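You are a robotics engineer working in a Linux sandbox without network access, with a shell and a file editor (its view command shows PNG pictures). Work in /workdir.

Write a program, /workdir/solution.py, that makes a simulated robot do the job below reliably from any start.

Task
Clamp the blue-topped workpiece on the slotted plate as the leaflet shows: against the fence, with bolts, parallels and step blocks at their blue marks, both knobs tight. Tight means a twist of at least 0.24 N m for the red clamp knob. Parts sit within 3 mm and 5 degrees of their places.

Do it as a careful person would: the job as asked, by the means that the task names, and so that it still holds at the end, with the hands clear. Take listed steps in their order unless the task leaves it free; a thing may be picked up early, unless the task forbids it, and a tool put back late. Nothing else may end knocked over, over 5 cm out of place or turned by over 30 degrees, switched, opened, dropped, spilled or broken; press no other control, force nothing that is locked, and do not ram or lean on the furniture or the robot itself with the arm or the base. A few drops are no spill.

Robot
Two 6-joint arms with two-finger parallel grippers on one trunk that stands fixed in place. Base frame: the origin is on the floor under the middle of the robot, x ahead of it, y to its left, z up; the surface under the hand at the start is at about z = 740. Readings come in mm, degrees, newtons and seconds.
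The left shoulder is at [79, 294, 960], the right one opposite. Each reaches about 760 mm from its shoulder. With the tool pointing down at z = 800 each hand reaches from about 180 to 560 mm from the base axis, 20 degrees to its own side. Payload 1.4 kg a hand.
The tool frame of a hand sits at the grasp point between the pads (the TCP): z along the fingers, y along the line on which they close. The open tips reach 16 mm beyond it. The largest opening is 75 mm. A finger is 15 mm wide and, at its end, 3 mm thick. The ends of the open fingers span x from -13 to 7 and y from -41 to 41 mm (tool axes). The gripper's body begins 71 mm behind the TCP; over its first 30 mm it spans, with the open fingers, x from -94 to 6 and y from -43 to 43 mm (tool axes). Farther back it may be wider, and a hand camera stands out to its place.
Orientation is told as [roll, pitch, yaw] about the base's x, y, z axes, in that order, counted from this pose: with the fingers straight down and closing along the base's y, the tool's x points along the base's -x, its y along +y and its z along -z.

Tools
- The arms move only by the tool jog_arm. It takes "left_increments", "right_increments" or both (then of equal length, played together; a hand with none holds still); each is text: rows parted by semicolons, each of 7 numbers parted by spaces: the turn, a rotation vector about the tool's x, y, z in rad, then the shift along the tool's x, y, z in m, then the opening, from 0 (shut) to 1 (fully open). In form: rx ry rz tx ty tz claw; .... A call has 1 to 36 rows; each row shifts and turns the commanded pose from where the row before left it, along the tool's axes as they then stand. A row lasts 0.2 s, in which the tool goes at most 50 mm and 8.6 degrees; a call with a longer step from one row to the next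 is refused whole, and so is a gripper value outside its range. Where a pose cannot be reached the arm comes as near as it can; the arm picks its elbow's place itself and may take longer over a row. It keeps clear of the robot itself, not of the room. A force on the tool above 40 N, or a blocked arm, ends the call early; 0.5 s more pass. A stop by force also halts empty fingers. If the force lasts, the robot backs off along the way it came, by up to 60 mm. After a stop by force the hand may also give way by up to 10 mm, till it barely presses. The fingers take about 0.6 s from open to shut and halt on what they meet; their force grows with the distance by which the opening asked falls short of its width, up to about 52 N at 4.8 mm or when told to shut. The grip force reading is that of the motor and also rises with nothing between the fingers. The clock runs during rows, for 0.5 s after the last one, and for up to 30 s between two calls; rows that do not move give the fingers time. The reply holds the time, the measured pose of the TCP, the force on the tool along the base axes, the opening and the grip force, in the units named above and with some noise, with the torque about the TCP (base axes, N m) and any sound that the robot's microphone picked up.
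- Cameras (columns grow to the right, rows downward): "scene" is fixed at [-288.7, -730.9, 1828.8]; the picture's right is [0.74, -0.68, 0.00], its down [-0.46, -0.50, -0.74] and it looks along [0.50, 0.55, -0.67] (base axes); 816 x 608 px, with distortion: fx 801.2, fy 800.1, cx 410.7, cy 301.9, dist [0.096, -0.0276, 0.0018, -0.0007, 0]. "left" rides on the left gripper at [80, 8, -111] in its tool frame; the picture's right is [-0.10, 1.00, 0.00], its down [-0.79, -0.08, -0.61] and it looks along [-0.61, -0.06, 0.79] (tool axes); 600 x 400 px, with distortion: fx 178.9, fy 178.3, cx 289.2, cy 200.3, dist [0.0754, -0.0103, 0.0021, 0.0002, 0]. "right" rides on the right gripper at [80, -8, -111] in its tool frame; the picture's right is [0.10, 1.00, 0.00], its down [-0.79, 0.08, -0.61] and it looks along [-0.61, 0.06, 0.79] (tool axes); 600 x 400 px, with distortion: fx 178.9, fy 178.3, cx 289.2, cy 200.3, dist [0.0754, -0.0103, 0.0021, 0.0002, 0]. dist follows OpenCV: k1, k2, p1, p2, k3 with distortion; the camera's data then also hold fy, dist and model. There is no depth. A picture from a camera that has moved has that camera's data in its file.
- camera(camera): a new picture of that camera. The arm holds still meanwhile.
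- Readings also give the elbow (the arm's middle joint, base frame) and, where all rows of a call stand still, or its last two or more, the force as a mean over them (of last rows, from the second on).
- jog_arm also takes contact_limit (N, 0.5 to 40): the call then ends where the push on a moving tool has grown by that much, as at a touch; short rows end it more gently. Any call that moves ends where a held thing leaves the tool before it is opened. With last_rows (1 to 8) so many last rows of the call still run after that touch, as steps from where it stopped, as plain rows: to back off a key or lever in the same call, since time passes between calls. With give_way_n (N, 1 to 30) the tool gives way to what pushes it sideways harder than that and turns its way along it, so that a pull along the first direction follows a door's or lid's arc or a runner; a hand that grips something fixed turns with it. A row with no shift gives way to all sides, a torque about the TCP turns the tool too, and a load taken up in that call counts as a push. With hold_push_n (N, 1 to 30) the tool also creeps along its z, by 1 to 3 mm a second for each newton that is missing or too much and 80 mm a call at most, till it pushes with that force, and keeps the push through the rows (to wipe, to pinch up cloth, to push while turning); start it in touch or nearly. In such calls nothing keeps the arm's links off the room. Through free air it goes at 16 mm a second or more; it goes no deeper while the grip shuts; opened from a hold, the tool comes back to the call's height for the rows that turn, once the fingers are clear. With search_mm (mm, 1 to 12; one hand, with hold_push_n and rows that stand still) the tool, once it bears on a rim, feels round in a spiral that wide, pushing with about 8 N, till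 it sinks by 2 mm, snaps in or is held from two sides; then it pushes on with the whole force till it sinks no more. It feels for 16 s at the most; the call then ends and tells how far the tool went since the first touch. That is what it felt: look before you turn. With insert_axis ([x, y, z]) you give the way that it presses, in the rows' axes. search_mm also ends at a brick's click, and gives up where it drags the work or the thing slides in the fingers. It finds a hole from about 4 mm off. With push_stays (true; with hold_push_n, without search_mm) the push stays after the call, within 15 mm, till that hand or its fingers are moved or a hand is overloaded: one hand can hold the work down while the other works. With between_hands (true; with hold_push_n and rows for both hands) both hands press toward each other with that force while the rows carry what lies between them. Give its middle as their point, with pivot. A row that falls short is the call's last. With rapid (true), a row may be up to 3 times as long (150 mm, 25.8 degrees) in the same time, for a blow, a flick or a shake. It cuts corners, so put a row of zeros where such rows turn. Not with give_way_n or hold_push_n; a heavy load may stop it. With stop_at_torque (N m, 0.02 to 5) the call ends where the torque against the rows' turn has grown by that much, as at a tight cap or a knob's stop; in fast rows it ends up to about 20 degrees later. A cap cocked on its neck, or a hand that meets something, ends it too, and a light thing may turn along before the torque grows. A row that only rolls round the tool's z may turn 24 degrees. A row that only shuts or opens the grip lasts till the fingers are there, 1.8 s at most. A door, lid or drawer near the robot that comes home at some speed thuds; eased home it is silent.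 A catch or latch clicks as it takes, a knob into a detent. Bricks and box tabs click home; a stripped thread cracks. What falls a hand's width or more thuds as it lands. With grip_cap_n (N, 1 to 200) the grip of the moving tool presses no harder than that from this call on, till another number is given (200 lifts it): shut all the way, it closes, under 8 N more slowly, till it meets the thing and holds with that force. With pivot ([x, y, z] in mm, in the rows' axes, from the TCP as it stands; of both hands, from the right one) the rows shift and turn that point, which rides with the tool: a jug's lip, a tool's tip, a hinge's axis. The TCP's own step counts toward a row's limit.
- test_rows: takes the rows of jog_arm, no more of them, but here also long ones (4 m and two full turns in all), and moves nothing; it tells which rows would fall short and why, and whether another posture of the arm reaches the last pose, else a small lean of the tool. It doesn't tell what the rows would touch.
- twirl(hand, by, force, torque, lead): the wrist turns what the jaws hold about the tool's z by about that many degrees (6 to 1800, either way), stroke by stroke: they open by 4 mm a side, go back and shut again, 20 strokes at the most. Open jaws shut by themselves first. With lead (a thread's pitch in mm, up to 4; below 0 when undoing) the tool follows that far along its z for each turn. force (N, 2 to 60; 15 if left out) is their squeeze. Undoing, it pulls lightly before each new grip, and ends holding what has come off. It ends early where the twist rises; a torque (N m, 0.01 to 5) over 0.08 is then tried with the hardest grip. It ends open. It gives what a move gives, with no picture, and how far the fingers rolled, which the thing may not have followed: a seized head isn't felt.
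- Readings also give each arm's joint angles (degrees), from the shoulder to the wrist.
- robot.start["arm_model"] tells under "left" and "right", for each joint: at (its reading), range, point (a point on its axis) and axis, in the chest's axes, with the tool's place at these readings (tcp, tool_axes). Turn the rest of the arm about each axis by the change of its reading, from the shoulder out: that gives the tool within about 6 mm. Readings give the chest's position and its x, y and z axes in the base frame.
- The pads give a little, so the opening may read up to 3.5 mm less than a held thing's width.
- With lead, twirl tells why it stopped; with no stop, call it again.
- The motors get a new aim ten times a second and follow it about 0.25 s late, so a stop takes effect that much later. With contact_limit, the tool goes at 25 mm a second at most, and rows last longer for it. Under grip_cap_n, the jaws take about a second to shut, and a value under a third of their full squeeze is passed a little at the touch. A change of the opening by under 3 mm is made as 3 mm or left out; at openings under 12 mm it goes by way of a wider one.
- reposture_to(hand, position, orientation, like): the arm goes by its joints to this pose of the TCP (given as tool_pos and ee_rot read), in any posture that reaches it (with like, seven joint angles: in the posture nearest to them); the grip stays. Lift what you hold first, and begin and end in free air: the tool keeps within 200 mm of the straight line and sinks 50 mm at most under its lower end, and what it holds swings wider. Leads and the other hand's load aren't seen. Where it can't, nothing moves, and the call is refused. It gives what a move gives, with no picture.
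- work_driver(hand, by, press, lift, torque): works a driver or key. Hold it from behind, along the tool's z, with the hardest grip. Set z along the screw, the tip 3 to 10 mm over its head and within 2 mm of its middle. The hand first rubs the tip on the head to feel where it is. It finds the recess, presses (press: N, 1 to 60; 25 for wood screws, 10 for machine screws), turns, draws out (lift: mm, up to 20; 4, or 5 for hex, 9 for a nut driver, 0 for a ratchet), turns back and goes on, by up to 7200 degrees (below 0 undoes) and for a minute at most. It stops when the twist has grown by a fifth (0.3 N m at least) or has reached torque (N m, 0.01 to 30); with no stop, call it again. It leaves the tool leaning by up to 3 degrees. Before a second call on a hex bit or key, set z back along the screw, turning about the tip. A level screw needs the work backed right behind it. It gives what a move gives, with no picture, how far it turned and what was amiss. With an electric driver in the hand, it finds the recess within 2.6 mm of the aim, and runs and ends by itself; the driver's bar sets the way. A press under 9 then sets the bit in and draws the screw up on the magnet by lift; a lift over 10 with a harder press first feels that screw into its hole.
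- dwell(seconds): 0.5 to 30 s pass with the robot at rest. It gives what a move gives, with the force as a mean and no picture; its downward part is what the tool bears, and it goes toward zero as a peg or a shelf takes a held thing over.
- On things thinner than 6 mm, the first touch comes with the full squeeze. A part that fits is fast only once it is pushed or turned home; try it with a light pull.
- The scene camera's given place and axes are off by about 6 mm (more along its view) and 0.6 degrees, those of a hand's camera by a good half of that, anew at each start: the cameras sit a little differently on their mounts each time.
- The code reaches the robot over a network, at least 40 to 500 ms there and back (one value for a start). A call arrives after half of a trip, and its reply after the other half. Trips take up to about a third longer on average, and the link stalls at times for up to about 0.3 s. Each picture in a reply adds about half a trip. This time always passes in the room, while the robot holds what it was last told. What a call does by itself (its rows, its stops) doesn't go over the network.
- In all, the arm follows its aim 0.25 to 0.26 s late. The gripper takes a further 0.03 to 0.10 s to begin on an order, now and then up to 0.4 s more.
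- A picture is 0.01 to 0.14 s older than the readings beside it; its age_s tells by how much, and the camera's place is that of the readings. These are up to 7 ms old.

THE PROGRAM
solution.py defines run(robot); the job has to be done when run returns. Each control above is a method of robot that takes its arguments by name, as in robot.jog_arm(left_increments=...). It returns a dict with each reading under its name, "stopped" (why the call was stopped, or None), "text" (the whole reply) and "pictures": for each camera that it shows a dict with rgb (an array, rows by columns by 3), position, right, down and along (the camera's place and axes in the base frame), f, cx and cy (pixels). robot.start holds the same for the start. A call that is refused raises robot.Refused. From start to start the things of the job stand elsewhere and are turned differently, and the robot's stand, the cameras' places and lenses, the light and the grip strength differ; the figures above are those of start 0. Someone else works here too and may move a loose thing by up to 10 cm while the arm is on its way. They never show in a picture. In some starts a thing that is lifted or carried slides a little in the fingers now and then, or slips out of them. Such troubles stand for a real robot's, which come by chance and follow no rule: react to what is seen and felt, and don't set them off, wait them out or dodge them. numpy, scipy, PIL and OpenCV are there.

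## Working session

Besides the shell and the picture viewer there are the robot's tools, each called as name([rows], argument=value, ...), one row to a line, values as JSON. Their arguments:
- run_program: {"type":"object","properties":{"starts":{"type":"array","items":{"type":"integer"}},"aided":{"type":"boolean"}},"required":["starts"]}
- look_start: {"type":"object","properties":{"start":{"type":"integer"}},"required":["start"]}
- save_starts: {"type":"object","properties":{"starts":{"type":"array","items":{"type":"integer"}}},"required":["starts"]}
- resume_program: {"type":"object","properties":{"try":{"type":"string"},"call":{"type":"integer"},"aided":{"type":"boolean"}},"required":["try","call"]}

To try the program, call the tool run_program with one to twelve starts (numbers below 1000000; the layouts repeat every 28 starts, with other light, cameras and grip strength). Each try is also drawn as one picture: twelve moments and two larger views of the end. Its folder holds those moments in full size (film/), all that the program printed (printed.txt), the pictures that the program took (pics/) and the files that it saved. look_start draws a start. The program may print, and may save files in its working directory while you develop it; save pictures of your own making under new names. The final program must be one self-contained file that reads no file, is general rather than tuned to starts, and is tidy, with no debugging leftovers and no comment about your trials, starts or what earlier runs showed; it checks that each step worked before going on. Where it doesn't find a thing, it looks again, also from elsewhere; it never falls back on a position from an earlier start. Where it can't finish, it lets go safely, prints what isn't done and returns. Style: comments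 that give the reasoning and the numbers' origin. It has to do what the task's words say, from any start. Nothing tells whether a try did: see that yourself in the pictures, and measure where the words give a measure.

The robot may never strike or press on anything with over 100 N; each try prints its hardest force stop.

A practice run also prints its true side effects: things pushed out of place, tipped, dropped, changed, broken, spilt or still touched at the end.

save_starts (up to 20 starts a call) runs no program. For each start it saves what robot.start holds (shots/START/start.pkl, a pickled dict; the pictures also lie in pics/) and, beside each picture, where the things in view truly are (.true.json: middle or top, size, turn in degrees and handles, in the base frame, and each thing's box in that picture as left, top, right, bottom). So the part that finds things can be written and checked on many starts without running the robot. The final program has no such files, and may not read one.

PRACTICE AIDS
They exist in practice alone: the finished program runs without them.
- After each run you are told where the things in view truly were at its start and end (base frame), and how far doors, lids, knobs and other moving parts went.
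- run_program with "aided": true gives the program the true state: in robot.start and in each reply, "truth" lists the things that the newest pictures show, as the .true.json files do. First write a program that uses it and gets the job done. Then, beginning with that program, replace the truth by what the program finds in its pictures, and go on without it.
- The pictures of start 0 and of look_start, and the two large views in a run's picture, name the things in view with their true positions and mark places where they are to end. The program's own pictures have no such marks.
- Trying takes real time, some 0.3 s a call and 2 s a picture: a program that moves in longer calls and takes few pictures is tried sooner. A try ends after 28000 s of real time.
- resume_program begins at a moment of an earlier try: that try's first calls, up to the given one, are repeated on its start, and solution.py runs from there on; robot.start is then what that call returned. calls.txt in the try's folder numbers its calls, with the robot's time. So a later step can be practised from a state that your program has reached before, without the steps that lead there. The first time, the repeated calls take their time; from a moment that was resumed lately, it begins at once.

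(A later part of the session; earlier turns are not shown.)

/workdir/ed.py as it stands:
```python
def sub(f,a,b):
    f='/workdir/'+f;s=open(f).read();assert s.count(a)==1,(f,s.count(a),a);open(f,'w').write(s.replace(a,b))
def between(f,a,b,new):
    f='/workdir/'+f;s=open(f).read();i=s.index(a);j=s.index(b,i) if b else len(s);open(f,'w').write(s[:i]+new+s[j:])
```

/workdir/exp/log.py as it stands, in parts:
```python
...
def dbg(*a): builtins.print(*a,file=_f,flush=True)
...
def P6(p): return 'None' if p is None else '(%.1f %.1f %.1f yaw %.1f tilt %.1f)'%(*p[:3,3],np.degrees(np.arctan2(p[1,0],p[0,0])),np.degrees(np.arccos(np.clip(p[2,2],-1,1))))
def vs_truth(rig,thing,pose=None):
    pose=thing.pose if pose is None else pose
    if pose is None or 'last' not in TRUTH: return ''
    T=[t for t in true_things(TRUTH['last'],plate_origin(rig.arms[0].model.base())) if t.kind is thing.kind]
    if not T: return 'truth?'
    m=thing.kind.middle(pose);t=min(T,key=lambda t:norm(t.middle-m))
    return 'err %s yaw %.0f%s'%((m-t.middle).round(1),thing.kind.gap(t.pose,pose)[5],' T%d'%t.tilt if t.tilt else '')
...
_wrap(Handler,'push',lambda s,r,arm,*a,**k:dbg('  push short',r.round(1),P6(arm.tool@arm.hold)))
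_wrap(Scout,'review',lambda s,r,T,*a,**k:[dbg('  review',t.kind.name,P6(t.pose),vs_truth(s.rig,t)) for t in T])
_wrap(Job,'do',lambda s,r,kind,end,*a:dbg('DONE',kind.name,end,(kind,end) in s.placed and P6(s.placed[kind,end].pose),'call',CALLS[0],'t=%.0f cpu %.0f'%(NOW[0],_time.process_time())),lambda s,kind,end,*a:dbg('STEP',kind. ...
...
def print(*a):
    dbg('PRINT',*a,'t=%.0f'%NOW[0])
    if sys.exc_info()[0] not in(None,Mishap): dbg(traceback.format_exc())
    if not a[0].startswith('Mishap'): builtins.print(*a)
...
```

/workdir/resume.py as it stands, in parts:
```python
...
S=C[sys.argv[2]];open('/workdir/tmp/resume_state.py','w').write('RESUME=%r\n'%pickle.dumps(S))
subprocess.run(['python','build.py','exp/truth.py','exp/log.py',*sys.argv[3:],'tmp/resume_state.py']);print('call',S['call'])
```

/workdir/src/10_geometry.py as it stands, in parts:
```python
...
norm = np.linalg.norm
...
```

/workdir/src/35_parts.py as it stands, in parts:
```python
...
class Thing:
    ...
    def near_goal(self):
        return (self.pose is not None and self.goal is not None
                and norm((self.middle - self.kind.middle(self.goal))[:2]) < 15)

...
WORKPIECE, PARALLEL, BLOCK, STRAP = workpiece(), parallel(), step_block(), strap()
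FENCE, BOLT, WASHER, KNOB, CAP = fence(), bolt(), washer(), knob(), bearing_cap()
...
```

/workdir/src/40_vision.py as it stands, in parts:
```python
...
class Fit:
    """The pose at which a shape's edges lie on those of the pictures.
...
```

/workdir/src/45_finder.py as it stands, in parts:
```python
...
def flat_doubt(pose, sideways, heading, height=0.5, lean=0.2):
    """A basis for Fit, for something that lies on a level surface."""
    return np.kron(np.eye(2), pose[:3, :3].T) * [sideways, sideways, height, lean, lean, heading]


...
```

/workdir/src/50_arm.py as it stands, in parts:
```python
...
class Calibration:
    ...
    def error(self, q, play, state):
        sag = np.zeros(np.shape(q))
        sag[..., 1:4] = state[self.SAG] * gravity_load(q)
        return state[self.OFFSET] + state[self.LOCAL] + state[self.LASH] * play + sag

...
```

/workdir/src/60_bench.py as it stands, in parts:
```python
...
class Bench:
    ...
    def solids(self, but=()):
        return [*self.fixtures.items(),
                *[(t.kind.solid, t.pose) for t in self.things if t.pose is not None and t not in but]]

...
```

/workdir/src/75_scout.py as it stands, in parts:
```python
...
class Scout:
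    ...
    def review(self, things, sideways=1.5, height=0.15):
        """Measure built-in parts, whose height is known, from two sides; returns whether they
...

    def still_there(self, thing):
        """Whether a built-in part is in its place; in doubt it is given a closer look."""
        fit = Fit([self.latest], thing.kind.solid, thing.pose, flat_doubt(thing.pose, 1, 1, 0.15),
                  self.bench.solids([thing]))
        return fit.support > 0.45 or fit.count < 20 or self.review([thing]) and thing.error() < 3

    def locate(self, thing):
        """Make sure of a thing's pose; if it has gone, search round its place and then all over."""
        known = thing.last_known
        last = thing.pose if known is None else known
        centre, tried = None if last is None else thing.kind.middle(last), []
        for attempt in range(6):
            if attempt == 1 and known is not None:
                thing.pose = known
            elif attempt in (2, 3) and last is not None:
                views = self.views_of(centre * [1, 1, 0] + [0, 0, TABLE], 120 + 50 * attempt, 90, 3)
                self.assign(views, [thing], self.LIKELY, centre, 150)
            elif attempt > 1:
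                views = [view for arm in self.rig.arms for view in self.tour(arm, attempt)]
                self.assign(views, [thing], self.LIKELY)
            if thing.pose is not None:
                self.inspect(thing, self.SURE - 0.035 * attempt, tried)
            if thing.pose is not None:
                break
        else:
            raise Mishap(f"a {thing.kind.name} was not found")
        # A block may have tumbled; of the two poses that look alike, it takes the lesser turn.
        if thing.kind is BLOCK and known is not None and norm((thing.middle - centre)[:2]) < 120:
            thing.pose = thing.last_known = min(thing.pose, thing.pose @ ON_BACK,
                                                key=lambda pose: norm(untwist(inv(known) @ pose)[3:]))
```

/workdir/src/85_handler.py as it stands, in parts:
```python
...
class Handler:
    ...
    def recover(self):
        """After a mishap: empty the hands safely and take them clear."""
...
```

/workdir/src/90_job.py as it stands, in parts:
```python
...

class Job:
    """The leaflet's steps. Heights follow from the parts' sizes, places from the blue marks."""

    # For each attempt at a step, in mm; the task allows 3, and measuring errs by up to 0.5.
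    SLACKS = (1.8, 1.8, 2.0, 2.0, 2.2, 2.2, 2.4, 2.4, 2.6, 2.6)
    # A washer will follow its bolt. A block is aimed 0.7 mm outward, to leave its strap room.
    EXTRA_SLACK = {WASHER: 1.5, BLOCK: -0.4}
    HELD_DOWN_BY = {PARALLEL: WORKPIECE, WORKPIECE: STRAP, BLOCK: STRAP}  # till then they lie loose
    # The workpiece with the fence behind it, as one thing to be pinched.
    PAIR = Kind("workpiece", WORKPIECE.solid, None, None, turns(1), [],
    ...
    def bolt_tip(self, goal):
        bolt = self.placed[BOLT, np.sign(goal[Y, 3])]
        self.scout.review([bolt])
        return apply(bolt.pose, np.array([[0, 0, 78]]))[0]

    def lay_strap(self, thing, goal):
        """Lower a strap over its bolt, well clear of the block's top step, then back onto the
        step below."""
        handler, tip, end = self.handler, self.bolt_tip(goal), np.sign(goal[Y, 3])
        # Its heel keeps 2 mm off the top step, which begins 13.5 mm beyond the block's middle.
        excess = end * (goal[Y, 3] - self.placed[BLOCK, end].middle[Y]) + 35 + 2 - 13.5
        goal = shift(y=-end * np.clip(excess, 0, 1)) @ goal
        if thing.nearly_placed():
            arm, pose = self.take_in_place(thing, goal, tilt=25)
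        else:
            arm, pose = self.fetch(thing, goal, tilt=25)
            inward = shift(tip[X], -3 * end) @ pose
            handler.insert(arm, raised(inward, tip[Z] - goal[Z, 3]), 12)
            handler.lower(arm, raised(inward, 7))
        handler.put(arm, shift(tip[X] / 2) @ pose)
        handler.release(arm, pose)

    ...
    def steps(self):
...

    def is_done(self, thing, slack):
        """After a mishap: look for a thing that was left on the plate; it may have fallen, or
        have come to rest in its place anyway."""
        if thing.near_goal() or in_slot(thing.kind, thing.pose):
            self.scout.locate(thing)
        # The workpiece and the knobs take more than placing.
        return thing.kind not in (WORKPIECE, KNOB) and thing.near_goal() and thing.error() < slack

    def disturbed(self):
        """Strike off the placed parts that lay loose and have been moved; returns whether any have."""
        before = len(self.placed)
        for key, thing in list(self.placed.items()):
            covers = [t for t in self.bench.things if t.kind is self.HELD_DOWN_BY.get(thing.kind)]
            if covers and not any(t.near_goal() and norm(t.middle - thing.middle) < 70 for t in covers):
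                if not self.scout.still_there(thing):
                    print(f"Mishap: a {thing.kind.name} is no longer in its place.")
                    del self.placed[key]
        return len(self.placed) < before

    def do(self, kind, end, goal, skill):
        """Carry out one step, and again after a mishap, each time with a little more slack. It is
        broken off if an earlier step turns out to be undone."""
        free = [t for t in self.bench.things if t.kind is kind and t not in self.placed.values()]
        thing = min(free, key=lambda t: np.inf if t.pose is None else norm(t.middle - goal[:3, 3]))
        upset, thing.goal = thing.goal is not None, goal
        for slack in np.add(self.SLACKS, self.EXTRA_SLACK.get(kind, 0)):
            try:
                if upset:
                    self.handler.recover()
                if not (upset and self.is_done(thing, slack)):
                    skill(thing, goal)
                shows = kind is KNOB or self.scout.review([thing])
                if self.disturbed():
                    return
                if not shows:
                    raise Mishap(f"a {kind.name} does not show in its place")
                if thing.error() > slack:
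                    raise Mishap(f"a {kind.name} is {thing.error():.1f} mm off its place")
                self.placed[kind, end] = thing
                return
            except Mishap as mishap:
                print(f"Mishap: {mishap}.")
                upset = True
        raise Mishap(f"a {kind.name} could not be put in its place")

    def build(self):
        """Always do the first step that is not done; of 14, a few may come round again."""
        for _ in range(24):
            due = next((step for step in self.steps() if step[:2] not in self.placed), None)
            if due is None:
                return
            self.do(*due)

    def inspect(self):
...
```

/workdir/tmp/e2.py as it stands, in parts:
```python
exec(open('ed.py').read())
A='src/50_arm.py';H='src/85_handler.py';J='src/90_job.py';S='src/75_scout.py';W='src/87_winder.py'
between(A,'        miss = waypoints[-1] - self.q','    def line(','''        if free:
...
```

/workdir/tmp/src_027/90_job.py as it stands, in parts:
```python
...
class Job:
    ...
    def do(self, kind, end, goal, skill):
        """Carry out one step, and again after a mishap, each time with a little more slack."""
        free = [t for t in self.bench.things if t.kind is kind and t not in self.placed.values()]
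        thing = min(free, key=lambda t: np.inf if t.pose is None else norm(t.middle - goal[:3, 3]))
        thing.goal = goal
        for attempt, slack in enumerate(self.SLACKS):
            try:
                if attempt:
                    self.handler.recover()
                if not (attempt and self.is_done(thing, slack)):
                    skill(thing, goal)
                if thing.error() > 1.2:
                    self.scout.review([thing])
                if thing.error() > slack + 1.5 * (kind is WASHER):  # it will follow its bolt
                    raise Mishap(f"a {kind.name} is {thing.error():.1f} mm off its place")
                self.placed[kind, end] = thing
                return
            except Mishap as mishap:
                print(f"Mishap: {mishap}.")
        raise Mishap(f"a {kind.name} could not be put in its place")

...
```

```bash
cd /workdir; cat src/85_handler.py; cat src/87_winder.py
```

```text
# ---------------------------------------------------------------- handling parts

def in_slot(kind, pose):
    """Whether a bolt's head is under the lips of the middle slot."""
    return (kind is BOLT and pose is not None and pose[Z, Z] > 0.95
            and (abs(pose[:3, 3] - [0, 0, SLOT_FLOOR]) < [8, LAND_END + 10, 6]).all())


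class Handler:
    """Takes parts up and sets them down, and checks each move in the hand's camera."""

    PAD_MIDDLE = np.array([0, 0, 8.0])
    HELD = 0.2  # the share of its outline that a held part shows at least
    # Where a part catches on a rim, it is tried at these offsets (mm) along and across the
    # camera's line of sight; along it, the picture tells least.
    OFFSETS = [(0, 0), (0, 0), (1, 0), (-1, 0), (0, 0.8), (0, -0.8), (2, 0), (-2, 0)]

    def __init__(self, rig, scout):
        self.rig, self.scout, self.bench = rig, scout, rig.bench

    def track(self, thing, arm, sideways=2.0, height=0.3):
        """Renew a thing's pose from where the hand is; Mishap if it has gone."""
        view, kind = self.rig.snap(arm), thing.kind
        # With the plate out of sight, the calibration errs by some 0.5 % of the distance from it.
        drift = 0 if view.locked else norm(thing.middle[:2]) / 200
        doubt = flat_doubt(thing.pose, np.hypot(sideways, drift), 2, np.hypot(height, drift))
        sighting = Sighting([view], kind, thing.pose, doubt, self.bench.solids([thing]))
        if sighting.fit.count < 15:
            return  # it is out of sight, so the fingers will have to tell
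        # A part scores 0.6 even in a poor picture, and bare table next to nothing.
        if sighting.contrast + sighting.fit.support < max(0.55 - 0.1 * len(thing.not_at), 0.3):
            thing.not_at.append(thing.pose)
            # At first it has most likely been moved; after that, the view may be to blame.
            raise (arm.fail if thing.not_at[1:] else Mishap)(f"a {kind.name} is not where it was expected")
        thing.pose = thing.last_known = sighting.pose

    def fit_load(self, arm, view, slide, sideways):
        """Fit the load in a picture. Its weight may have drawn it down by about `slide`."""
        down = np.r_[-arm.tool[Z, :3] * [1, 0, 1], 0, 0, 0]
        spread = np.c_[np.diag([sideways, 0.4, 0.5, 1, 1 + slide / 4, 1.5]), slide * down]
        pad = shift(*self.PAD_MIDDLE)
        basis = jacobian(lambda x: pad @ twist(spread @ x) @ inv(pad) @ arm.hold, np.zeros(7))
        return Fit([view], arm.load.kind.solid, arm.tool @ arm.hold, basis, self.bench.solids())

    def see_load(self, arm, fresh=False):
        """Check how the load sits in the fingers; returns whether it has slid.

        One picture tells little about depth, so a hold that still fits is left as it is.
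        """
        view, kind = self.rig.snap(arm), arm.load.kind
        fit, loose = self.fit_load(arm, view, 0, 0.7), self.fit_load(arm, view, 3, 2 if fresh else 0.7)
        if loose.support * loose.count > 1.12 * fit.support * fit.count + 4:
            fit = loose
        if fit.support < self.HELD:
            raise Mishap(f"a {kind.name} does not sit in the fingers as it should")
        gap = untwist(inv(arm.tool @ arm.hold) @ fit.pose)
        slid = gap @ fit.information @ gap > 25
        if fresh or slid:
            arm.hold = inv(arm.tool) @ fit.pose
        return slid

    def feel_load(self, arm, pose, doubt):
        """The load bears on what would carry it at `pose`. With its height known to within
        `doubt`, one picture tells its place, and so the hold, much better."""
        kind, view = arm.load.kind, self.rig.snap(arm)
        guess = arm.tool @ arm.hold
        error = kind.solid.lowest(pose) - kind.solid.lowest(guess)
        error -= np.clip(error, -doubt, doubt)
        # The error lies mostly along the line of sight, unless that is nearly level.
        sight = unit(kind.middle(guess) - view.eye)
        guess = shift(*error * sight[:2] * sight[Z] / max(sight[Z] ** 2, 0.25), error) @ guess
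        fit = Fit([view], kind.solid, guess, flat_doubt(guess, 1.5, 1, 0.15, 0.4), self.bench.solids())
        if fit.support > self.HELD:
            arm.hold = inv(arm.tool) @ fit.pose

    def headroom(self, arm, tool, relief):
        """How far the hand and its load must rise from `tool` to clear all that lies round."""
        heights = np.arange(20, 90, 5)
        tools = raised(tool, heights)
        clear = self.rig.room(arm, relief, tools, 8) >= 12
        reach = np.isfinite(comfort(arm.joints(tools), 2))
        return heights[reach & clear].min(initial=heights[reach].max(initial=35))

    def opening_for(self, thing, tool, width):
        """The opening that leaves the fingers most room, inside and outside."""
        skin = apply(inv(tool) @ thing.pose, thing.kind.skin)
        width = 2 * abs(skin[on_finger(skin, 1), Y]).max(initial=width / 2)
        openings = np.minimum(width + np.array([6, 8, 10, 13, 16]), MAX_OPENING)
        outside = self.bench.relief([thing]).hand_room(np.repeat(tool[None], 5, 0), openings, 0.3)
        return openings[np.minimum(outside + 1, (openings - width) / 2).argmax()]

    def straddle(self, thing, move):
        """Bring the open fingers down on both sides of a thing; returns the tool's aim."""
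        arm, kind = move.arm, thing.kind
        grasp = inv(thing.pose) @ move.start @ inv(move.hold)  # the tool's pose in the part's frame
        tool = thing.pose @ grasp
        arm.grip(self.opening_for(thing, tool, move.width))
        height = self.headroom(arm, tool, self.bench.relief(floor=CRUISE))
        self.rig.travel(arm, arm.joints(raised(tool, height)))
        self.track(thing, arm)
        # The last look is taken with the fingertips just above the part.
        tip = apply(tool, np.array([[0, 0, FINGER_TIP]]))[0, Z]
        above = np.clip(apply(thing.pose, kind.solid.corners)[:, Z].max() + 6 - tip, 10, height)
        arm.line(raised(thing.pose @ grasp, above), 8)
        self.track(thing, arm)
        tool = thing.pose @ grasp
        sideways = np.clip((arm.opening - move.width) / 6, 0.7, 1.3)
        arm.settle(raised(tool, above), [sideways, sideways, 3, 1.5, 1.5, 1.5], self.PAD_MIDDLE)
        arm.line(raised(tool, 1), 5, free=False)
        slack = np.array([1.2, 1.2, 0.7, 1.5, 1.5, 1.5]) + stretch(arm.q) * np.array([0.6, 0.6, 1.5, 0, 0, 0])
        arm.settle(tool, slack, self.PAD_MIDDLE)
        if (short := -arm.miss(tool, self.PAD_MIDDLE)[Z]) > 2:
            arm.sink(self.PAD_MIDDLE, short - 2, 2)
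        if arm.miss(tool, self.PAD_MIDDLE)[Z] < -2.5:
            raise arm.fail(f"the fingers did not get down round a {kind.name}")
        return tool

    def close(self, thing, move):
        move.arm.grip(0)
        if not -4.5 < move.arm.opening - move.width < 2.5:
            raise move.arm.fail(f"the fingers missed a {thing.kind.name}")

    def grasp(self, thing, move):
        arm, tool = move.arm, self.straddle(thing, move)
        # Closing squares the part to the pads and centres it; along them it stays where it was.
        slip = untwist(inv(arm.tool) @ tool) * [1, 0, 1, 0, 1, 0]
        self.close(thing, move)
        arm.load, arm.hold, arm.width = thing, twist(slip) @ move.hold, move.width
        thing.pose = None

    def lift(self, arm):
        """Go up until the hand and its load are clear: straight, if the arm can."""
        height = self.headroom(arm, arm.tool, self.bench.relief(floor=CRUISE))
        if joint_room(arm.joints(raised(arm.tool, np.linspace(0, height, 6)))).min() > 0.5:
            arm.line(raised(arm.tool, height), 7, free=False)
        else:
            arm.sink(self.PAD_MIDDLE, -height, 0)

    def carry(self, arm, pose):
        """Bring the load to a clear height over a pose."""
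        for _ in range(3):
            tool = pose @ inv(arm.hold)
            if np.isinf(comfort(arm.joints(tool), 2)):
                raise Mishap(f"the {arm.name} arm cannot bring a {arm.load.kind.name} there")
            self.rig.travel(arm, arm.joints(raised(tool, self.headroom(arm, tool, self.bench.relief()))))
            if not self.see_load(arm):
                break
        if self.bench.relief().hand_room((pose @ inv(arm.hold))[None], arm.opening + 6, -0.5) < 0:
            raise Mishap(f"a {arm.load.kind.name} has slid too far in the fingers")

    def height(self, arm, pose):
        """How far the load is above a pose."""
        return (arm.tool @ arm.hold - pose)[Z, 3]

    def approach(self, arm, pose, least, most, slack=0.4, lean=1.0):
        """Line the load up above a pose, then let it sink to between `least` and `most` below it.

        A plain move ends up to 3 mm off, so it aims higher than the trims, which must not let
        the load touch either.
        """
        arm.line(arm.up_the_arc(pose @ inv(arm.hold), arm.hold[:3, 3], 6), 6)
        if (height := self.height(arm, pose)) < 2.5:
            arm.sink(arm.hold[:3, 3], height - 2.5, -2)
        for leeway in (1, 1.4, 1.8):
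            self.see_load(arm)
            point, tool = arm.hold[:3, 3], pose @ inv(arm.hold)
            hover, sideways = arm.up_the_arc(tool, point, 4.3), leeway * slack
            if arm.settle(hover, [sideways, sideways, 2.2, lean, lean, leeway], point, on_arc=True):
                break
        arm.sink(point, self.height(arm, pose) + least, most - least)

    def push(self, arm, pose):
        """Press the load straight towards a pose; returns by how much it stays short.

        The arm is so soft that 10 mm make only 2 N sideways and 5 N downward.
        """
        tool = pose @ inv(arm.hold)
        arm.line(tool, 3, free=False)
        return arm.miss(tool, arm.hold[:3, 3])[:3]

    def insert(self, arm, mouth, depth):
        """Lower the load by `depth` into its hole or onto its bolt, which it meets at `mouth`."""
        self.carry(arm, mouth)
        sight = unit(arm.tool @ arm.model.mount()[:, 2] * [1, 1, 0, 0])[:3]
        for offset in np.array(self.OFFSETS) @ [sight, np.cross([0, 0, 1], sight)]:
            pose = shift(*offset) @ mouth
            self.approach(arm, pose, 1.5, 3.5)
            # Sinking on aslant would jam it; now that it is guided, a straight push will do.
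            self.push(arm, raised(pose, -8))
            if self.height(arm, pose) < -2:
                self.push(arm, raised(pose, -depth - 4))
                if self.height(arm, pose) < -0.6 * depth:
                    return
            self.feel_load(arm, mouth, 1)
        raise arm.fail(f"a {arm.load.kind.name} would not go in")

    def lower(self, arm, pose):
        """Press the load lightly down to a pose, and check that it has got there."""
        for press in (3, 7):
            self.push(arm, raised(pose, -press))
            if self.height(arm, pose) < 3:
                return
        raise arm.fail(f"a {arm.load.kind.name} does not go all the way down")

    def touch_down(self, arm, pose, slack):
        """Stand the load, which is above it, on a flat support; returns how far off it lands."""
        self.approach(arm, pose, -1, 4, slack, 1.8)
        if self.height(arm, pose) > 4.5:  # all it might meet is 9 mm high or more
            raise arm.fail(f"a {arm.load.kind.name} met something before it was down")
        self.feel_load(arm, pose, 0)
        return norm((arm.tool @ arm.hold - pose)[:2, 3])

    def put(self, arm, pose):
        """Stand the load at a pose, lifting it again as long as it lands too far off."""
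        for allowed in (0.9, 1.1, 1.3, 1.5):
            if self.touch_down(arm, pose, 0.5) < allowed:
                return

    def let_go(self, arm, pose):
        """Let go of the load, which then rests at about `pose`, and lift the hand off it."""
        arm.relax()
        thing = arm.load
        thing.pose = arm.tool @ arm.hold
        arm.grip(self.opening_for(thing, arm.tool, arm.width))
        arm.load = None
        thing.pose = thing.last_known = shift(*(thing.pose - pose)[:2, 3]) @ pose
        self.lift(arm)

    def release(self, arm, pose):
        """Let go of the load and see where it has come to rest."""
        thing = arm.load
        self.let_go(arm, pose)
        self.track(thing, arm, 1.5, 0.15)

    def fetch(self, thing, target):
        """Take a thing in a grasp that suits the stop that `target()` makes; returns the move."""
        for _ in range(6):
            self.scout.locate(thing)
            stop = target()
            move = plan(self.rig, thing, stop)
            self.grasp(thing, move)
            self.lift(move.arm)
            self.see_load(move.arm, fresh=True)
            if move.target is stop:
                return move
            self.carry(move.arm, move.end)
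            self.touch_down(move.arm, move.end, 1.5)
            level = thing.kind.levelled(move.end)[0]
            self.release(move.arm, raised(level, TABLE - thing.kind.solid.lowest(level)))
        raise Mishap(f"a {thing.kind.name} could not be brought into a fit grasp")

    def set_aside(self, arm):
        """Put the load down on a free spot of the table, however it sits in the fingers."""
        thing, relief = arm.load, self.bench.relief()
        self.lift(arm)
        spots = table_spots(self.rig, thing.kind, arm.tool[:3, 3])
        poses = np.array([shift(*spot) @ turn(Z, heading) @ rest @ same for spot in spots
                          for heading in range(0, 360, 30) for rest in thing.kind.rests
                          for same in thing.kind.symmetry])
        tools = poses @ inv(arm.hold)
        cost = comfort(arm.joints(tools)) + 6 * tools[:, Z, Z] - poses[:, Z, Z]
        best = np.argsort(cost)[:min(60, np.isfinite(cost).sum())]
        if not len(best):
            raise Mishap(f"there is nowhere to put a {thing.kind.name} down")
        # If it has slid up between the fingers, it must be let go just above the table.
        gaps = np.arange(0, 40, 2)
        room = np.array([relief.hand_room(raised(tools[best], gap), arm.opening + 6) for gap in gaps])
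        lowest = np.where(room.max(0) > 1, gaps[(room > 1).argmax(0)], 99)
        choice = (cost[best] + lowest).argmin()
        tool = raised(tools[best[choice]], lowest[choice])
        self.rig.travel(arm, arm.joints(raised(tool, self.headroom(arm, tool, relief))))
        self.rig.snap(arm)
        arm.line(raised(tool, -1), 5, free=False)
        self.let_go(arm, poses[best[choice]])

    def recover(self):
        """After a mishap: empty the hands safely and take them clear."""
        for arm in self.rig.arms:
            if arm.load:
                arm.grip(0)
                pose = arm.tool @ arm.hold
                if arm.opening < 2.5:
                    arm.load.pose = arm.load.last_known = pose  # the search begins where it fell
                    arm.load = None
                elif in_slot(arm.load.kind, pose):
                    self.let_go(arm, pose)
                else:
                    self.set_aside(arm)
            elif arm.claw == 0:
                arm.grip(arm.opening + 10)
            if abs(arm.q - PARKED).max() > 10:
                self.lift(arm)

    def withdraw(self):
        """End with empty hands, well clear of the work."""
        for _ in range(3):
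            with contextlib.suppress(Mishap):
                self.recover()
                for arm in self.rig.arms:
                    self.rig.travel(arm, PARKED)
                return


# ---------------------------------------------------------------- winding a knob tight

class Winder:
    """Turns a knob stroke by stroke about the place where it has to end.

    The tool's z lies beside the wrist's axis and is read some degrees wrong, so the strokes are
    made with the whole, calibrated arm. A grip that closes along the slot also draws the loose
    bolt back to its mark.
    """

    # In N m over the free-running reading. The first is half as much again as is asked for; a
    # weak grip slips on the lobes before that, and then a lasting twist of the second will do.
    TIGHT, FIRM = 0.37, 0.28
    OPENING = 48.0  # the lobes span 32 mm
    PITCH = 1.25
    MOST_TURNS = 12  # five take up the play; many more mean that something is wrong

    def __init__(self, handler, knob, goal):
        self.handler, self.knob, self.axis = handler, knob, goal[:3, 3]
        seated = raised(goal, 1.5) @ turn(Z, heading_of(knob.pose))
        relief, options = handler.bench.relief([knob]), []
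        for stroke in (180, 135, 90, 45):  # the lobes repeat every 45 degrees
            moves = [about(self.axis, turn(Z, -angle)) for angle in range(45, stroke + 1, 45)]
            for closing, toll in ((Y, 0), (None, 1.5)):
                stop = Stop(handler.rig, KNOB, seated @ KNOB.symmetry, relief, moves, 15, toll, closing)
                move = Move(stop, stop)
                options.append((move.cost + 300 / stroke, stroke, move))
        _, self.stroke, self.move = min(options, key=lambda option: option[0])
        self.arm, self.home = self.move.feasible().arm, self.move.start @ inv(self.move.hold)
        self.idle = {}  # for each angle of the stroke the least torque: the arm's own friction
        # Friction leads the hand astray by up to 4 mm, and the loose bolt with it, but much the
        # same way in each stroke. So each stroke corrects the next.
        self.marks = np.arange(0, self.stroke + 1, 22.5)
        self.corrections = np.zeros((3, len(self.marks)))
        self.step, self.firm_steps = 22.5, 0

    def tool(self, angle):
        return about(self.axis, turn(Z, -angle)) @ self.home

    def swing(self, start, end, free=False, corrected=False):
        angles = np.linspace(start, end, int(np.ceil(abs(end - start) / 7.5)) + 1)[1:]
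        tools = self.tool(angles)
        tools[:, :3, 3] += corrected * np.array([np.interp(angles, self.marks, row)
                                                 for row in self.corrections]).T
        self.arm.follow(self.arm.joints(tools), 40, free)

    def twist_felt(self, angle):
        torque = self.arm.reply[self.arm.name + "_wrist_torque"][Z]
        mark = np.ceil(angle / 45)
        self.idle[mark] = min(self.idle.get(mark, 0.15), max(torque, 0.06))
        return torque - self.idle[mark]

    def wind(self):
        """One stroke; returns whether the knob is tight."""
        angle = 0
        while angle < self.stroke:
            step = min(self.step, self.stroke - angle)
            self.swing(angle, angle + step, corrected=True)
            angle += step
            felt = self.twist_felt(angle)
            self.firm_steps += felt > self.FIRM
            if felt > self.TIGHT or self.firm_steps > 9:
                return True
            if felt > 0.2:  # it grows by about 0.15 N m in 45 degrees
                self.step = 15
            miss = self.arm.miss(self.tool(angle), Handler.PAD_MIDDLE)[:3]
            self.corrections[:, self.marks == angle] += 0.5 * miss[:, None]
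            self.corrections = self.corrections.clip(-4, 4)
        return False

    def let_go(self, turned):
        knob, arm = self.knob, self.arm
        height = max(knob.pose[Z, 3] - self.PITCH * turned / 360, self.axis[Z])
        knob.pose = shift(*self.axis[:2], height) @ turn(Z, heading_of(arm.tool @ self.move.hold))
        arm.relax()
        arm.grip(self.OPENING)

    def tighten(self, back):
        """Wind the knob tight, after undoing it by `back` degrees."""
        handler, arm, knob = self.handler, self.arm, self.knob
        handler.straddle(knob, self.move)
        for _ in range(back // self.stroke):
            self.swing(0, self.stroke, free=True)
            handler.close(knob, self.move)
            self.swing(self.stroke, 0)
            self.let_go(-self.stroke)
        for _ in range(self.MOST_TURNS * 360 // self.stroke):
            arm.settle(self.home, [0.9, 0.7, 2, 1.5, 1.5, 3], handler.PAD_MIDDLE)
            handler.close(knob, self.move)
            tight = self.wind()
            self.let_go(self.stroke)
            if tight:
                break
            self.swing(self.stroke, 0, free=True)
            arm.synchronise()
            handler.rig.snap(arm)
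        else:
            raise Mishap("a knob does not get tight")
        handler.lift(arm)
        handler.scout.review([knob], height=1.5)
```

```bash
cd /workdir; cat src/60_bench.py; cat src/70_rig.py; cat ed.py
```

```text
# ---------------------------------------------------------------- the bench

class Relief:
    """Height map of the bench in 1 mm cells, to tell how much room a hand has.

    A hand that is above the map can also be lifted straight out.
    """

    CORNER, SIZE = np.array([-450, -600]), (850, 1250)
    MARGINS = np.array([0, 1, 2, 3, 5, 8, 12, 20])

    def __init__(self, solids, floor):
        height = np.full(self.SIZE, floor, np.float32)
        for solid, pose in solids:
            self.stamp(height, solid, pose)
        discs = [cv2.getStructuringElement(cv2.MORPH_ELLIPSE, (2 * m + 1,) * 2) if m < 6
                 else np.ones((int(1.7 * m) | 1,) * 2, np.uint8) for m in self.MARGINS]
        self.maps = np.stack([cv2.dilate(height, disc) for disc in discs], -1)

    def stamp(self, height, solid, pose):
        for piece, planes in zip(solid.pieces, solid.planes):
            corners = apply(pose, piece)[:, :2] - self.CORNER
            low = np.floor(corners.min(0)).astype(int).clip(0, self.SIZE)
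            high = np.ceil(corners.max(0) + 1).astype(int).clip(0, self.SIZE)
            x, y = np.ogrid[low[0]:high[0], low[1]:high[1]]
            top, bottom = np.inf, -np.inf
            for a, b, c, d in np.unique(planes, axis=0) @ inv(pose):
                level = a * (x + self.CORNER[0]) + b * (y + self.CORNER[1]) + d
                if c > -1e-4:
                    top = np.minimum(top, -level / max(c, 1e-4))
                else:
                    bottom = np.maximum(bottom, -level / c)
            cells = height[low[0]:high[0], low[1]:high[1]]
            np.maximum(cells, top, out=cells, where=top > bottom, casting="unsafe")

    def below(self, points):
        """The greatest height within each of the MARGINS round the points."""
        cells = np.rint(points[..., :2] - self.CORNER).astype(int).clip(0, np.subtract(self.SIZE, 1))
        return self.maps[cells[..., 0], cells[..., 1]]

    def room(self, points, headroom):
        """Sideways room (mm) of each set of points; -1 if one lacks `headroom` below it."""
        above = points[..., 2:].astype(np.float32) - np.float32(headroom) > self.below(points)
        return np.r_[-1, self.MARGINS][above.all(-2).sum(-1)]

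    def hand_room(self, tools, opening, headroom=1.0):
        """Sideways room of the whole hand at each pose. The body is modelled more coarsely
        than the fingers, so it is given 3 mm more below and 5 mm more all round."""
        room = self.room(apply(tools, BODY_SKIN), headroom + 3)
        room = np.where(room == self.MARGINS[-1], room, room - 5)
        opening = np.broadcast_to(opening, room.shape)
        for side in (1, -1):
            free = room >= 0
            finger = (FINGER_SKIN + opening[free, None, None] * [0, 0.5, 0]) * [1, side, 1]
            room[free] = np.minimum(room[free], self.room(apply(tools[free], finger), headroom))
        return room


class Bench:
    """What is known to lie where."""

    PARTS = {BOLT: 2, FENCE: 1, PARALLEL: 2, WORKPIECE: 1, BLOCK: 2, STRAP: 2, WASHER: 2, KNOB: 2}
    CELL = 2.5
    LITTER_TOP = TABLE + 24  # the other jobs' parts on this table are no higher

    def __init__(self):
        self.things = [Thing(kind) for kind, count in self.PARTS.items() for _ in range(count)]
        self.begun = False
        self.fixtures = {PLATE: np.eye(4)}
        self.zones = {LEAFLET_ZONE: np.eye(4), TALL_ZONE: np.eye(4)}  # these bar hands, not sight
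        self.table = level_grid((TABLE_FRONT, 330), (TABLE_RIGHT, TABLE_LEFT), self.CELL, TABLE)
        self.litter = np.zeros(self.table.shape[:2], bool)  # where things of no known kind lie

    def missing(self, kind=None):
        return [t for t in self.things if t.pose is None and kind in (None, t.kind)]

    def solids(self, but=()):
        return [*self.fixtures.items(),
                *[(t.kind.solid, t.pose) for t in self.things if t.pose is not None and t not in but]]

    def relief(self, but=(), floor=TABLE):
        return Relief([*self.solids(but), *self.zones.items()], floor)

    def ground(self, centre, half):
        """The part of the table within `half` of a point, raised where the board lies, and
        where the plate does once anything can have fallen on it."""
        first, last = self.cells(centre - half), self.cells(centre + half)
        points = self.table[first[0]:last[0] + 1, first[1]:last[1] + 1].copy()
        for solid, half_size, top in ((BOARD, (150, 62), TABLE + 8), (PLATE, (70, 142), 0)):
            if solid in self.fixtures and (solid is BOARD or self.begun):
                local = apply(inv(self.fixtures[solid]), points)[..., :2]
                points[(abs(local) < half_size).all(-1), 2] = top
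        return points

    def cells(self, points):
        cells = np.rint((points[..., :2] - self.table[0, 0, :2]) / self.CELL).astype(int)
        return cells.clip(0, np.subtract(self.litter.shape, 1))

    def in_litter(self, points):
        """For each set of points, how deep (mm) it may dip into things of no known kind."""
        i, j = np.moveaxis(self.cells(points), -1, 0)
        return (self.litter[i, j] * (self.LITTER_TOP - points[..., 2])).max(-1, initial=0)

    def chart(self, views):
        """Note where something unknown covers the table."""
        covered, _ = mosaic(views, self.table, not_table, self.solids())
        # A part hides some table in each view; only what is never bare has a footing there.
        litter = cv2.morphologyEx(np.uint8(covered > 0.75), cv2.MORPH_OPEN, np.ones((3, 3))) > 0
        near_known = Relief(self.solids(), TABLE).below(self.table)[..., 4] > TABLE + 1
        self.litter = litter & ~near_known

    def free_spots(self, kind, but):
        """Points of the table where a part can be put down, and the free room round each."""
        taken = self.litter | (self.relief(but).below(self.table)[..., 0] > TABLE + 1)
        taken[:6] = taken[:, -6:] = True  # the table's front and left edges
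        room = cv2.distanceTransform(np.uint8(~taken), cv2.DIST_L2, 5) * self.CELL
        spots, room = self.table[::4, ::4].reshape(-1, 3), room[::4, ::4].ravel()
        enough = room > kind.solid.radius + 4
        return spots[enough], room[enough]


# ---------------------------------------------------------------- looking and getting about

PARKED = np.array([-35.0, 0.0, 100.0, 75.0, 90.0, -30.0])  # out to the arm's own side
CRUISE = TABLE + 46  # above any part that someone may have put in the way


def hand_poses(headings, tilts):
    """Tool orientations with level closing axis: turned about z, then the fingers tipped forward."""
    pairs = grid(headings, tilts)
    return turn(Z, pairs[:, 0]) @ FINGERS_DOWN @ turn(Y, -pairs[:, 1]), pairs


def body_room(q):
    """By how many mm the hand stays out of the robot's guard round its beam and its shoulder,
    and its camera away from the upper arm."""
    tool = forward(q, 1)
    balls = apply(tool, GUARD_BALLS[:, :3])
    beam = norm((balls[..., ::2] - [140, 850]).clip(0), axis=-1)
    post = norm((balls - SHOULDER + [0, 0, 60]).clip([-np.inf, -np.inf, 0]), axis=-1) - 60
    upper_arm = shift(*SHOULDER) @ turn(Z, -q[..., 0]) @ shift(SHOULDER_OFFSET) @ turn(Y, q[..., 1])
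    camera = (inv(upper_arm) @ tool @ CAMERA_MOUNT[1])[..., :3, 3]
    camera[..., Z] -= camera[..., Z].clip(-60, UPPER_ARM)
    return np.minimum((np.minimum(beam, post) - GUARD_BALLS[:, 3]).min(-1), norm(camera, axis=-1) - 95)


def comfort(q, slack=0):
    """A cost that grows near the joints' limits; infinite where the arm has no room to trim or
    comes too close to the robot itself."""
    room = joint_room(q)
    cost, sound = np.full(room.shape, np.inf), room > 3 - slack
    cost[sound] = np.where(body_room(q[sound]) > -slack, 8 / np.maximum(room[sound], 3), np.inf)
    return cost


def stretch(q):
    """From 0 to 1, how nearly straight the arm is; then it jerks by 3 mm instead of 1."""
    return ramp(np.nan_to_num(q[..., 2]), 55, 35)


def joint_path(waypoints):
    """Points about two degrees apart on the straight joint moves through the waypoints."""
    return np.vstack([np.linspace(a, b, int(abs(b - a).max() / 2) + 2)
                      for a, b in zip(waypoints, waypoints[1:])])


class Rig:
    """The two arms with their cameras, and the bench as far as it is known."""

    def __init__(self, robot):
        self.arms = [Arm(robot, "left"), Arm(robot, "right")]
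        self.bench = Bench()

    def other(self, arm):
        return self.arms[arm is self.arms[0]]

    def snap(self, arm, search=False):
        """Take a picture and, where it shows enough of the plate, calibrate the arm by it."""
        picture, model = arm.picture(), arm.model

        def plate_in_camera(state):
            return inv(model.tool(arm.q, arm.play, state) @ model.mount(state))

        def view(locked=False):
            blockers = hand_blockers(arm.tool, arm.width + 0.4 if arm.load else arm.opening)
            return View(picture, inv(plate_in_camera(model.state)), blockers, arm.brown, locked)

        others = self.bench.solids()[1:]
        if arm.load:
            others.append((arm.load.kind.solid, arm.tool @ arm.hold))
        first = view()
        if search:
            loose = np.diag([6, 6, 10, 3, 3, 2.0])
            fit = best_fit([first], PLATE_MARKS, plate_guesses(first), loose)
            fit = Fit([first], PLATE_MARKS, fit.pose, loose)
        else:
            fit = Fit([first], PLATE_MARKS, np.eye(4), 1.5 * model.doubt(plate_in_camera), others)
        if fit.count <= 150 or fit.support <= 0.5:
            return first
        model.absorb(plate_in_camera, inv(first.pose) @ fit.pose, fit.information)
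        return view(locked=True)

    def see_fingers(self, arm):
        """Find how the camera sits on its mount, from the fingers' outline."""
        model = arm.model

        def hand_in_camera(state):
            return inv(model.mount(state))

        view = View(arm.picture(), model.mount())
        basis = 1.5 * model.doubt(hand_in_camera)
        fit = Fit([view], finger_marks(arm.opening), np.eye(4), basis)
        if fit.support > 0.5:
            model.absorb(hand_in_camera, inv(view.pose) @ fit.pose, fit.information)

    def calibrate(self, arm):
        """Find the plate, then learn the arm's errors from views of it all round."""
        self.other(arm).follow([PARKED], 34)
        for x, y in ((330, 130), (300, 40), (380, 200), (260, 130)):
            arm.follow([backward(shift(x, arm.side * y, 965) @ FINGERS_DOWN, arm.side)], 34)
            arm.synchronise()
            for opening in (25, MAX_OPENING):
                arm.grip(opening)
                self.see_fingers(arm)
            if self.snap(arm, search=True).locked:
                break
        else:
            raise Mishap("the slotted plate was not found")
        self.bench.fixtures[BEAM] = arm.model.base()
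        views = []
        for heading, tilt, distance in ((0, 20, 270), (-25, 35, 250), (-60, 20, 230),
                                        (35, 15, 220), (-20, 50, 200)):
            for view in self.look(arm, (0, 0, 0), distance, heading=heading * arm.side, tilt=tilt):
                views.append(view if view.locked else self.snap(arm, search=True))
        self.bench.fixtures[BEAM] = arm.model.base()
        arm.brown[:] = table_brown(views)

    def room(self, arm, relief, tools, headroom):
        """Sideways room of the hand and its load."""
        room = relief.hand_room(tools, arm.opening, headroom)
        if arm.load:
            room = np.minimum(room, relief.room(apply(tools @ arm.hold, arm.load.kind.skin), headroom))
        return room

    def rise(self, arm, q, height):
        """Waypoints from q upward; aslant where the arm cannot go straight up."""
        tool = arm.model.tool(q)
        inward = unit((arm.shoulder - tool[:3, 3]) * [1, 1, 0])
        for slant in (0, 0.4, -0.4, 0.9, -0.9):
            offsets = np.outer(np.linspace(0, height, height // 25 + 2), slant * inward + [0, 0, 1])
            path = arm.joints(np.array([shift(*offset) @ tool for offset in offsets[1:]]))
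            if np.isfinite(comfort(path, 2)).all():
                return list(path)
        return []

    def route(self, arm, goal):
        """The lowest way to the joint angles `goal` that has room, or else the roomiest."""
        relief, options = self.bench.relief(floor=CRUISE), []
        between = np.r_[(arm.q[0] + goal[0]) / 2, 10, 95, 70, 90, (arm.q[5] + goal[5]) / 2]
        for height, detour in [(h, []) for h in (0, 20, 45, 75, 110, 160)] + [(75, [between])]:
            up, down = ([q, *self.rise(arm, q, height)] if height else [q] for q in (arm.q, goal))
            path = joint_path([up[-1], *detour, down[-1]])
            room = self.room(arm, relief, arm.model.tool(path), 7)
            # Each end has been judged by itself, so only the way between them counts.
            away = np.minimum(abs(path - arm.q).max(1), abs(path - goal).max(1)) > 1.5
            faults = (room[away] < 5).sum() + 3 * np.isinf(comfort(path[away], 3)).sum()
            options.append((faults, [*up[1:], *detour, *down[::-1]]))
            if not faults:
                break
        return min(options, key=lambda option: option[0])[1]

    def travel(self, arm, goal):
        """Go to the joint angles `goal`, with the other arm out of the way."""
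        if goal is not PARKED and abs(self.other(arm).q - PARKED).max() > 10:
            self.travel(self.other(arm), PARKED)
        arm.follow(self.route(arm, goal), 34)
        arm.synchronise()

    def viewpoint(self, arm, point, distance, radius=40, heading=None, tilt=0, avoid=()):
        """Joint angles from which the camera sees `point` clear of the fingers, or None.

        The line of sight is about `tilt` from the vertical, and unlike those of the views in
        `avoid`.
        """
        poses, pairs = hand_poses(np.arange(-180, 180, 15), np.arange(-30, 61, 10))
        # Between the picture's upper edge and the fingertips there are 44 degrees of free sight.
        half = min(np.degrees(np.arctan(radius / distance)), 21)
        down = np.tan(np.radians(np.linspace(half - 5, 35 - half, 3)))
        rays = unit(np.array([(-x, y, 1) for x in down for y in (-0.45, 0, 0.45)]))
        mount = arm.model.mount()[:3, 3]
        tools = np.repeat(poses, len(rays), 0)
        pairs, rays = np.repeat(pairs, len(rays), 0), np.tile(rays, (len(poses), 1))
        sight = np.einsum("nij,nj->ni", tools[:, :3, :3], rays)
        tools[:, :3, 3] = point - distance * sight - tools[:, :3, :3] @ mount
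        q = arm.joints(tools)
        cost = comfort(q) + arm.distrust(q) + abs(np.nan_to_num(q) - arm.q).max(1) / 120 + abs(rays[:, 1])
        cost += abs(np.degrees(np.arccos(-sight[:, 2].clip(-1, 1))) - tilt) / 15
        if heading is not None:
            cost += abs((pairs[:, 0] - heading + 180) % 360 - 180) / 20
        for view in avoid:
            cost += 4 * np.exp(-(norm(sight - unit(point - view.eye), axis=1) / 0.5) ** 2)
        for solid, pose in self.bench.fixtures.items():
            eyes = apply(inv(pose), point - distance * sight)
            middle, front = apply(inv(pose), point + [[0, 0, 5], [-radius / 2, 0, 5]])
            cost[solid.hides(eyes, middle)] += np.inf if solid is BEAM else 2
            cost[solid.hides(eyes, front)] += 4 if solid is BEAM else 2
        best = np.argsort(cost)[:min(300, np.isfinite(cost).sum())]
        best = best[self.room(arm, self.bench.relief(floor=CRUISE), tools[best], 10) >= 12]
        return q[best[0]] if len(best) else None

    def look(self, arm, point, distance, **wishes):
        """A list with one view of the point; it is empty where the arm has no view of it."""
        for extra in (0, 30, 70, 130):
            q = self.viewpoint(arm, np.array(point, float), distance + extra, **wishes)
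            if q is not None:
                with contextlib.suppress(Mishap):  # an arm that is stopped tries from farther off
                    self.travel(arm, q)
                    return [self.snap(arm)]
        return []
def sub(f,a,b):
    f='/workdir/'+f;s=open(f).read();assert s.count(a)==1,(f,s.count(a),a);open(f,'w').write(s.replace(a,b))
def between(f,a,b,new):
    f='/workdir/'+f;s=open(f).read();i=s.index(a);j=s.index(b,i) if b else len(s);open(f,'w').write(s[:i]+new+s[j:])
```

```bash
cd /workdir; grep -n "class Mishap" -A4 src/*.py; python - <<'EOF'
from ed import *
f='src/90_job.py'
sub(f,'''class Job:
    """The leaflet's steps.''','''class Undone(Exception):
    """A part that was in its place has been moved, so an earlier step is due again."""


class Job:
    """The leaflet's steps.''')
sub(f,'''        handler, tip, end = self.handler, self.bolt_tip(goal), np.sign(goal[Y, 3])
''','''        handler, tip, end = self.handler, self.bolt_tip(goal), np.sign(goal[Y, 3])
        self.check_loose_parts()
''')
sub(f,'''    def disturbed(self):
        """Strike off the placed parts that lay loose and have been moved; returns whether any have."""
''','''    def check_loose_parts(self):
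        """Strike off the placed parts that lay loose and have been moved; Undone if there are any."""
''')
sub(f,'''        return len(self.placed) < before
''','''        if len(self.placed) < before:
            raise Undone
''')
sub(f,'''        """Carry out one step, and again after a mishap, each time with a little more slack. It is
        broken off if an earlier step turns out to be undone."""
''','''        """Carry out one step, and again after a mishap, each time with a little more slack."""
''')
sub(f,'''                    self.handler.recover()
                if not (upset''','''                    self.handler.recover()
                    self.scout.latest = None
                    self.check_loose_parts()
                if not (upset''')
sub(f,'''                if self.disturbed():
                    return
''','''                self.check_loose_parts()
''')
sub(f,'''            self.do(*due)
''','''            with contextlib.suppress(Undone):
                self.do(*due)
''')
EOF
grep -n "def near_goal" -B12 -A22 src/*.py | sed -n 1,70p
```

```text
src/50_arm.py:94:class Mishap(Exception):
src/50_arm.py-95-    """A step did not go as planned; the message tells how."""
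src/50_arm.py-96-
src/50_arm.py-97-
src/50_arm.py-98-class Arm:
src/35_parts.py-117-
src/35_parts.py-118-class Thing:
src/35_parts.py-119-    def __init__(self, kind, pose=None):
src/35_parts.py-120-        self.kind, self.pose = kind, pose  # no pose: it is not found, or it is in a hand
src/35_parts.py-121-        self.goal = None  # where it is to be built in, once that is settled
src/35_parts.py-122-        self.last_known = None  # its pose when it was last seen clearly or handled
src/35_parts.py-123-        self.not_at = []  # the poses at which it has been missed
src/35_parts.py-124-
src/35_parts.py-125-    @property
src/35_parts.py-126-    def middle(self):
src/35_parts.py-127-        return self.kind.middle(self.pose)
src/35_parts.py-128-
src/35_parts.py:129:    def near_goal(self):
src/35_parts.py-130-        return (self.pose is not None and self.goal is not None
src/35_parts.py-131-                and norm((self.middle - self.kind.middle(self.goal))[:2]) < 15)
src/35_parts.py-132-
src/35_parts.py-133-    def error(self):
src/35_parts.py-134-        """How far it is off its goal, in mm or in twice as many degrees."""
src/35_parts.py-135-        gap = self.kind.gap(self.pose, self.goal)
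src/35_parts.py-136-        return max(norm(gap[:3]), norm(gap[3:]) / 2)
src/35_parts.py-137-
src/35_parts.py-138-    def nearly_placed(self):
src/35_parts.py-139-        """Whether it stands on the right support, the right way round, and just needs shifting."""
src/35_parts.py-140-        return self.near_goal() and self.error() < 8 and abs(self.middle - self.kind.middle(self.goal))[Z] < 2.5
src/35_parts.py-141-
src/35_parts.py-142-    def overlaps(self, other):
src/35_parts.py-143-        """Whether another part, as it was sighted, would reach well into this one."""
src/35_parts.py-144-        depth = self.kind.solid.distance(apply(inv(self.pose) @ other.pose, other.kind.skin))
src/35_parts.py-145-        return (depth < -2).mean() > 0.04 or norm(self.middle - other.middle) < 9
src/35_parts.py-146-
src/35_parts.py-147-
src/35_parts.py-148-ACROSS_X, ACROSS_Y, ACROSS_Z = turn(Z, 90), np.eye(4), turn(X, 90)
src/35_parts.py-149-WHITE = np.array([0.33, 0.33, 0.33])
src/35_parts.py-150-
src/35_parts.py-151-
```

```bash
cd /workdir; python - <<'EOF'
from ed import *
f='src/90_job.py'
between(f,'    def is_done(self, thing, slack):','    def do(self, kind','''    def check_loose_parts(self, closely=False):
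        """Strike off the placed parts that lay loose and have been moved; Undone if there are any."""
        before = len(self.placed)
        for key, thing in list(self.placed.items()):
            covers = [t for t in self.bench.things if t.kind is self.HELD_DOWN_BY.get(thing.kind)]
            if covers and not any(t.near_goal() and norm(t.middle - thing.middle) < 70 for t in covers):
                if not self.scout.still_there(thing, closely):
                    print(f"Mishap: a {thing.kind.name} is no longer in its place.")
                    del self.placed[key]
        if len(self.placed) < before:
            raise Undone

    def take_stock(self, thing, slack):
        """After a mishap: empty the hands and see what has become of the parts. Returns whether
        the thing has come to rest in its place anyway."""
        self.handler.recover()
        self.scout.locate(thing)
        self.check_loose_parts(closely=True)
        # The workpiece and the knobs take more than placing.
        return thing.kind not in (WORKPIECE, KNOB) and thing.near_goal() and thing.error() < slack

''')
sub(f,'''                if upset:
                    self.handler.recover()
                    self.scout.latest = None
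                    self.check_loose_parts()
                if not (upset and self.is_done(thing, slack)):
''','''                if not (upset and self.take_stock(thing, slack)):
''')
f='src/75_scout.py'
between(f,'    def still_there(self, thing):','    def locate(self','''    def still_there(self, thing, closely):
        """Whether a built-in part is in its place. Mostly a glance at the latest view will do."""
        if not closely:
            fit = Fit([self.latest], thing.kind.solid, thing.pose, flat_doubt(thing.pose, 1, 1, 0.15),
                      self.bench.solids([thing]))
            if fit.support > 0.45 or fit.count < 20:
                return True
        return self.review([thing]) and thing.error() < 3

''')
sub('exp/log.py',"[dbg('  review',t.kind.name,P6(t.pose),vs_truth(s.rig,t)) for t in T]","[dbg('  review',t.kind.name,P6(t.pose),vs_truth(s.rig,t),'' if r else 'UNSOUND') for t in T]")
EOF
cat exp/blocks.py; cat resume.py; sed -n 150,200p src/90_job.py
```

```text
def _steps(self):
    for end in (-1, 1):
        yield BLOCK, end, lengthwise(0, end * 78.2, 0, end), self.stand
Job.steps=_steps
Job.report=lambda self:print('blocks placed: %d'%len(self.placed))
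# usage: resume.py RUN CHECKPOINT [dev files]  -> builds solution.py that goes on from there; prints the call number
import sys,pickle,subprocess
C=pickle.load(open(f'/workdir/runs/{sys.argv[1]}/check.pkl','rb'))
if sys.argv[2] not in C: sys.exit(list(C))
S=C[sys.argv[2]];open('/workdir/tmp/resume_state.py','w').write('RESUME=%r\n'%pickle.dumps(S))
subprocess.run(['python','build.py','exp/truth.py','exp/log.py',*sys.argv[3:],'tmp/resume_state.py']);print('call',S['call'])
        else:
            arm, pose = self.fetch(thing, goal, tilt=25)
            inward = shift(tip[X], -3 * end) @ pose
            handler.insert(arm, raised(inward, tip[Z] - goal[Z, 3]), 12)
            handler.lower(arm, raised(inward, 7))
        handler.put(arm, shift(tip[X] / 2) @ pose)
        handler.release(arm, pose)

    def lay_washer(self, thing, goal):
        """Lower a washer over its bolt and let it drop the last bit, for the fingers' sake."""
        handler, tip = self.handler, self.bolt_tip(goal)
        arm, pose = self.fetch(thing, shift(*tip[:2], goal[Z, 3] + 4), tilt=25)
        handler.insert(arm, raised(pose, tip[Z] - goal[Z, 3] - 4), 11)
        handler.release(arm, raised(pose, -4))

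    def screw_on(self, knob, goal):
        """Set a knob on its bolt, down which it slides by 8 mm to the thread, and wind it tight."""
        handler = self.handler
        if knob.near_goal() and knob.pose[Z, Z] > 0.9:
            self.scout.review([knob], height=1.5)
        else:
            arm, pose = self.fetch(knob, shift(*self.bolt_tip(goal)), tilt=20)
            handler.insert(arm, pose, 8)
            handler.let_go(arm, raised(pose, -8))
            handler.track(knob, arm, 0.8, 0.5)
        # If it has been tightened off its mark, two turns back set the bolt free again.
        Winder(handler, knob, goal).tighten(back=720 * (knob.pose[Z, 3] < goal[Z, 3] + 1))

    def steps(self):
        for end in (1, -1):
            yield BOLT, end, lengthwise(0, end * BOLT_Y, SLOT_FLOOR), self.slide_in
        yield FENCE, 0, lengthwise(FENCE_X, 0, -10), self.plug_in
        for end in (-1, 1):
            yield PARALLEL, end, lengthwise(-12.2, end * PARALLEL_Y, 0), self.stand
        yield WORKPIECE, 0, lengthwise(0, 0, 16), self.seat
        for end in (-1, 1):
            yield BLOCK, end, lengthwise(0, end * 78.2, 0, end), self.stand
        for end in (-1, 1):
            yield STRAP, end, lengthwise(0, end * 55, 36, end), self.lay_strap
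        for end in (-1, 1):
            yield WASHER, end, shift(*self.placed[BOLT, end].pose[:2, 3], 46), self.lay_washer
        for end in (-1, 1):
            yield KNOB, end, shift(0, end * BOLT_Y, 50), self.screw_on

    def check_loose_parts(self, closely=False):
        """Strike off the placed parts that lay loose and have been moved; Undone if there are any."""
        before = len(self.placed)
        for key, thing in list(self.placed.items()):
            covers = [t for t in self.bench.things if t.kind is self.HELD_DOWN_BY.get(thing.kind)]
            if covers and not any(t.near_goal() and norm(t.middle - thing.middle) < 70 for t in covers):
                if not self.scout.still_there(thing, closely):
```

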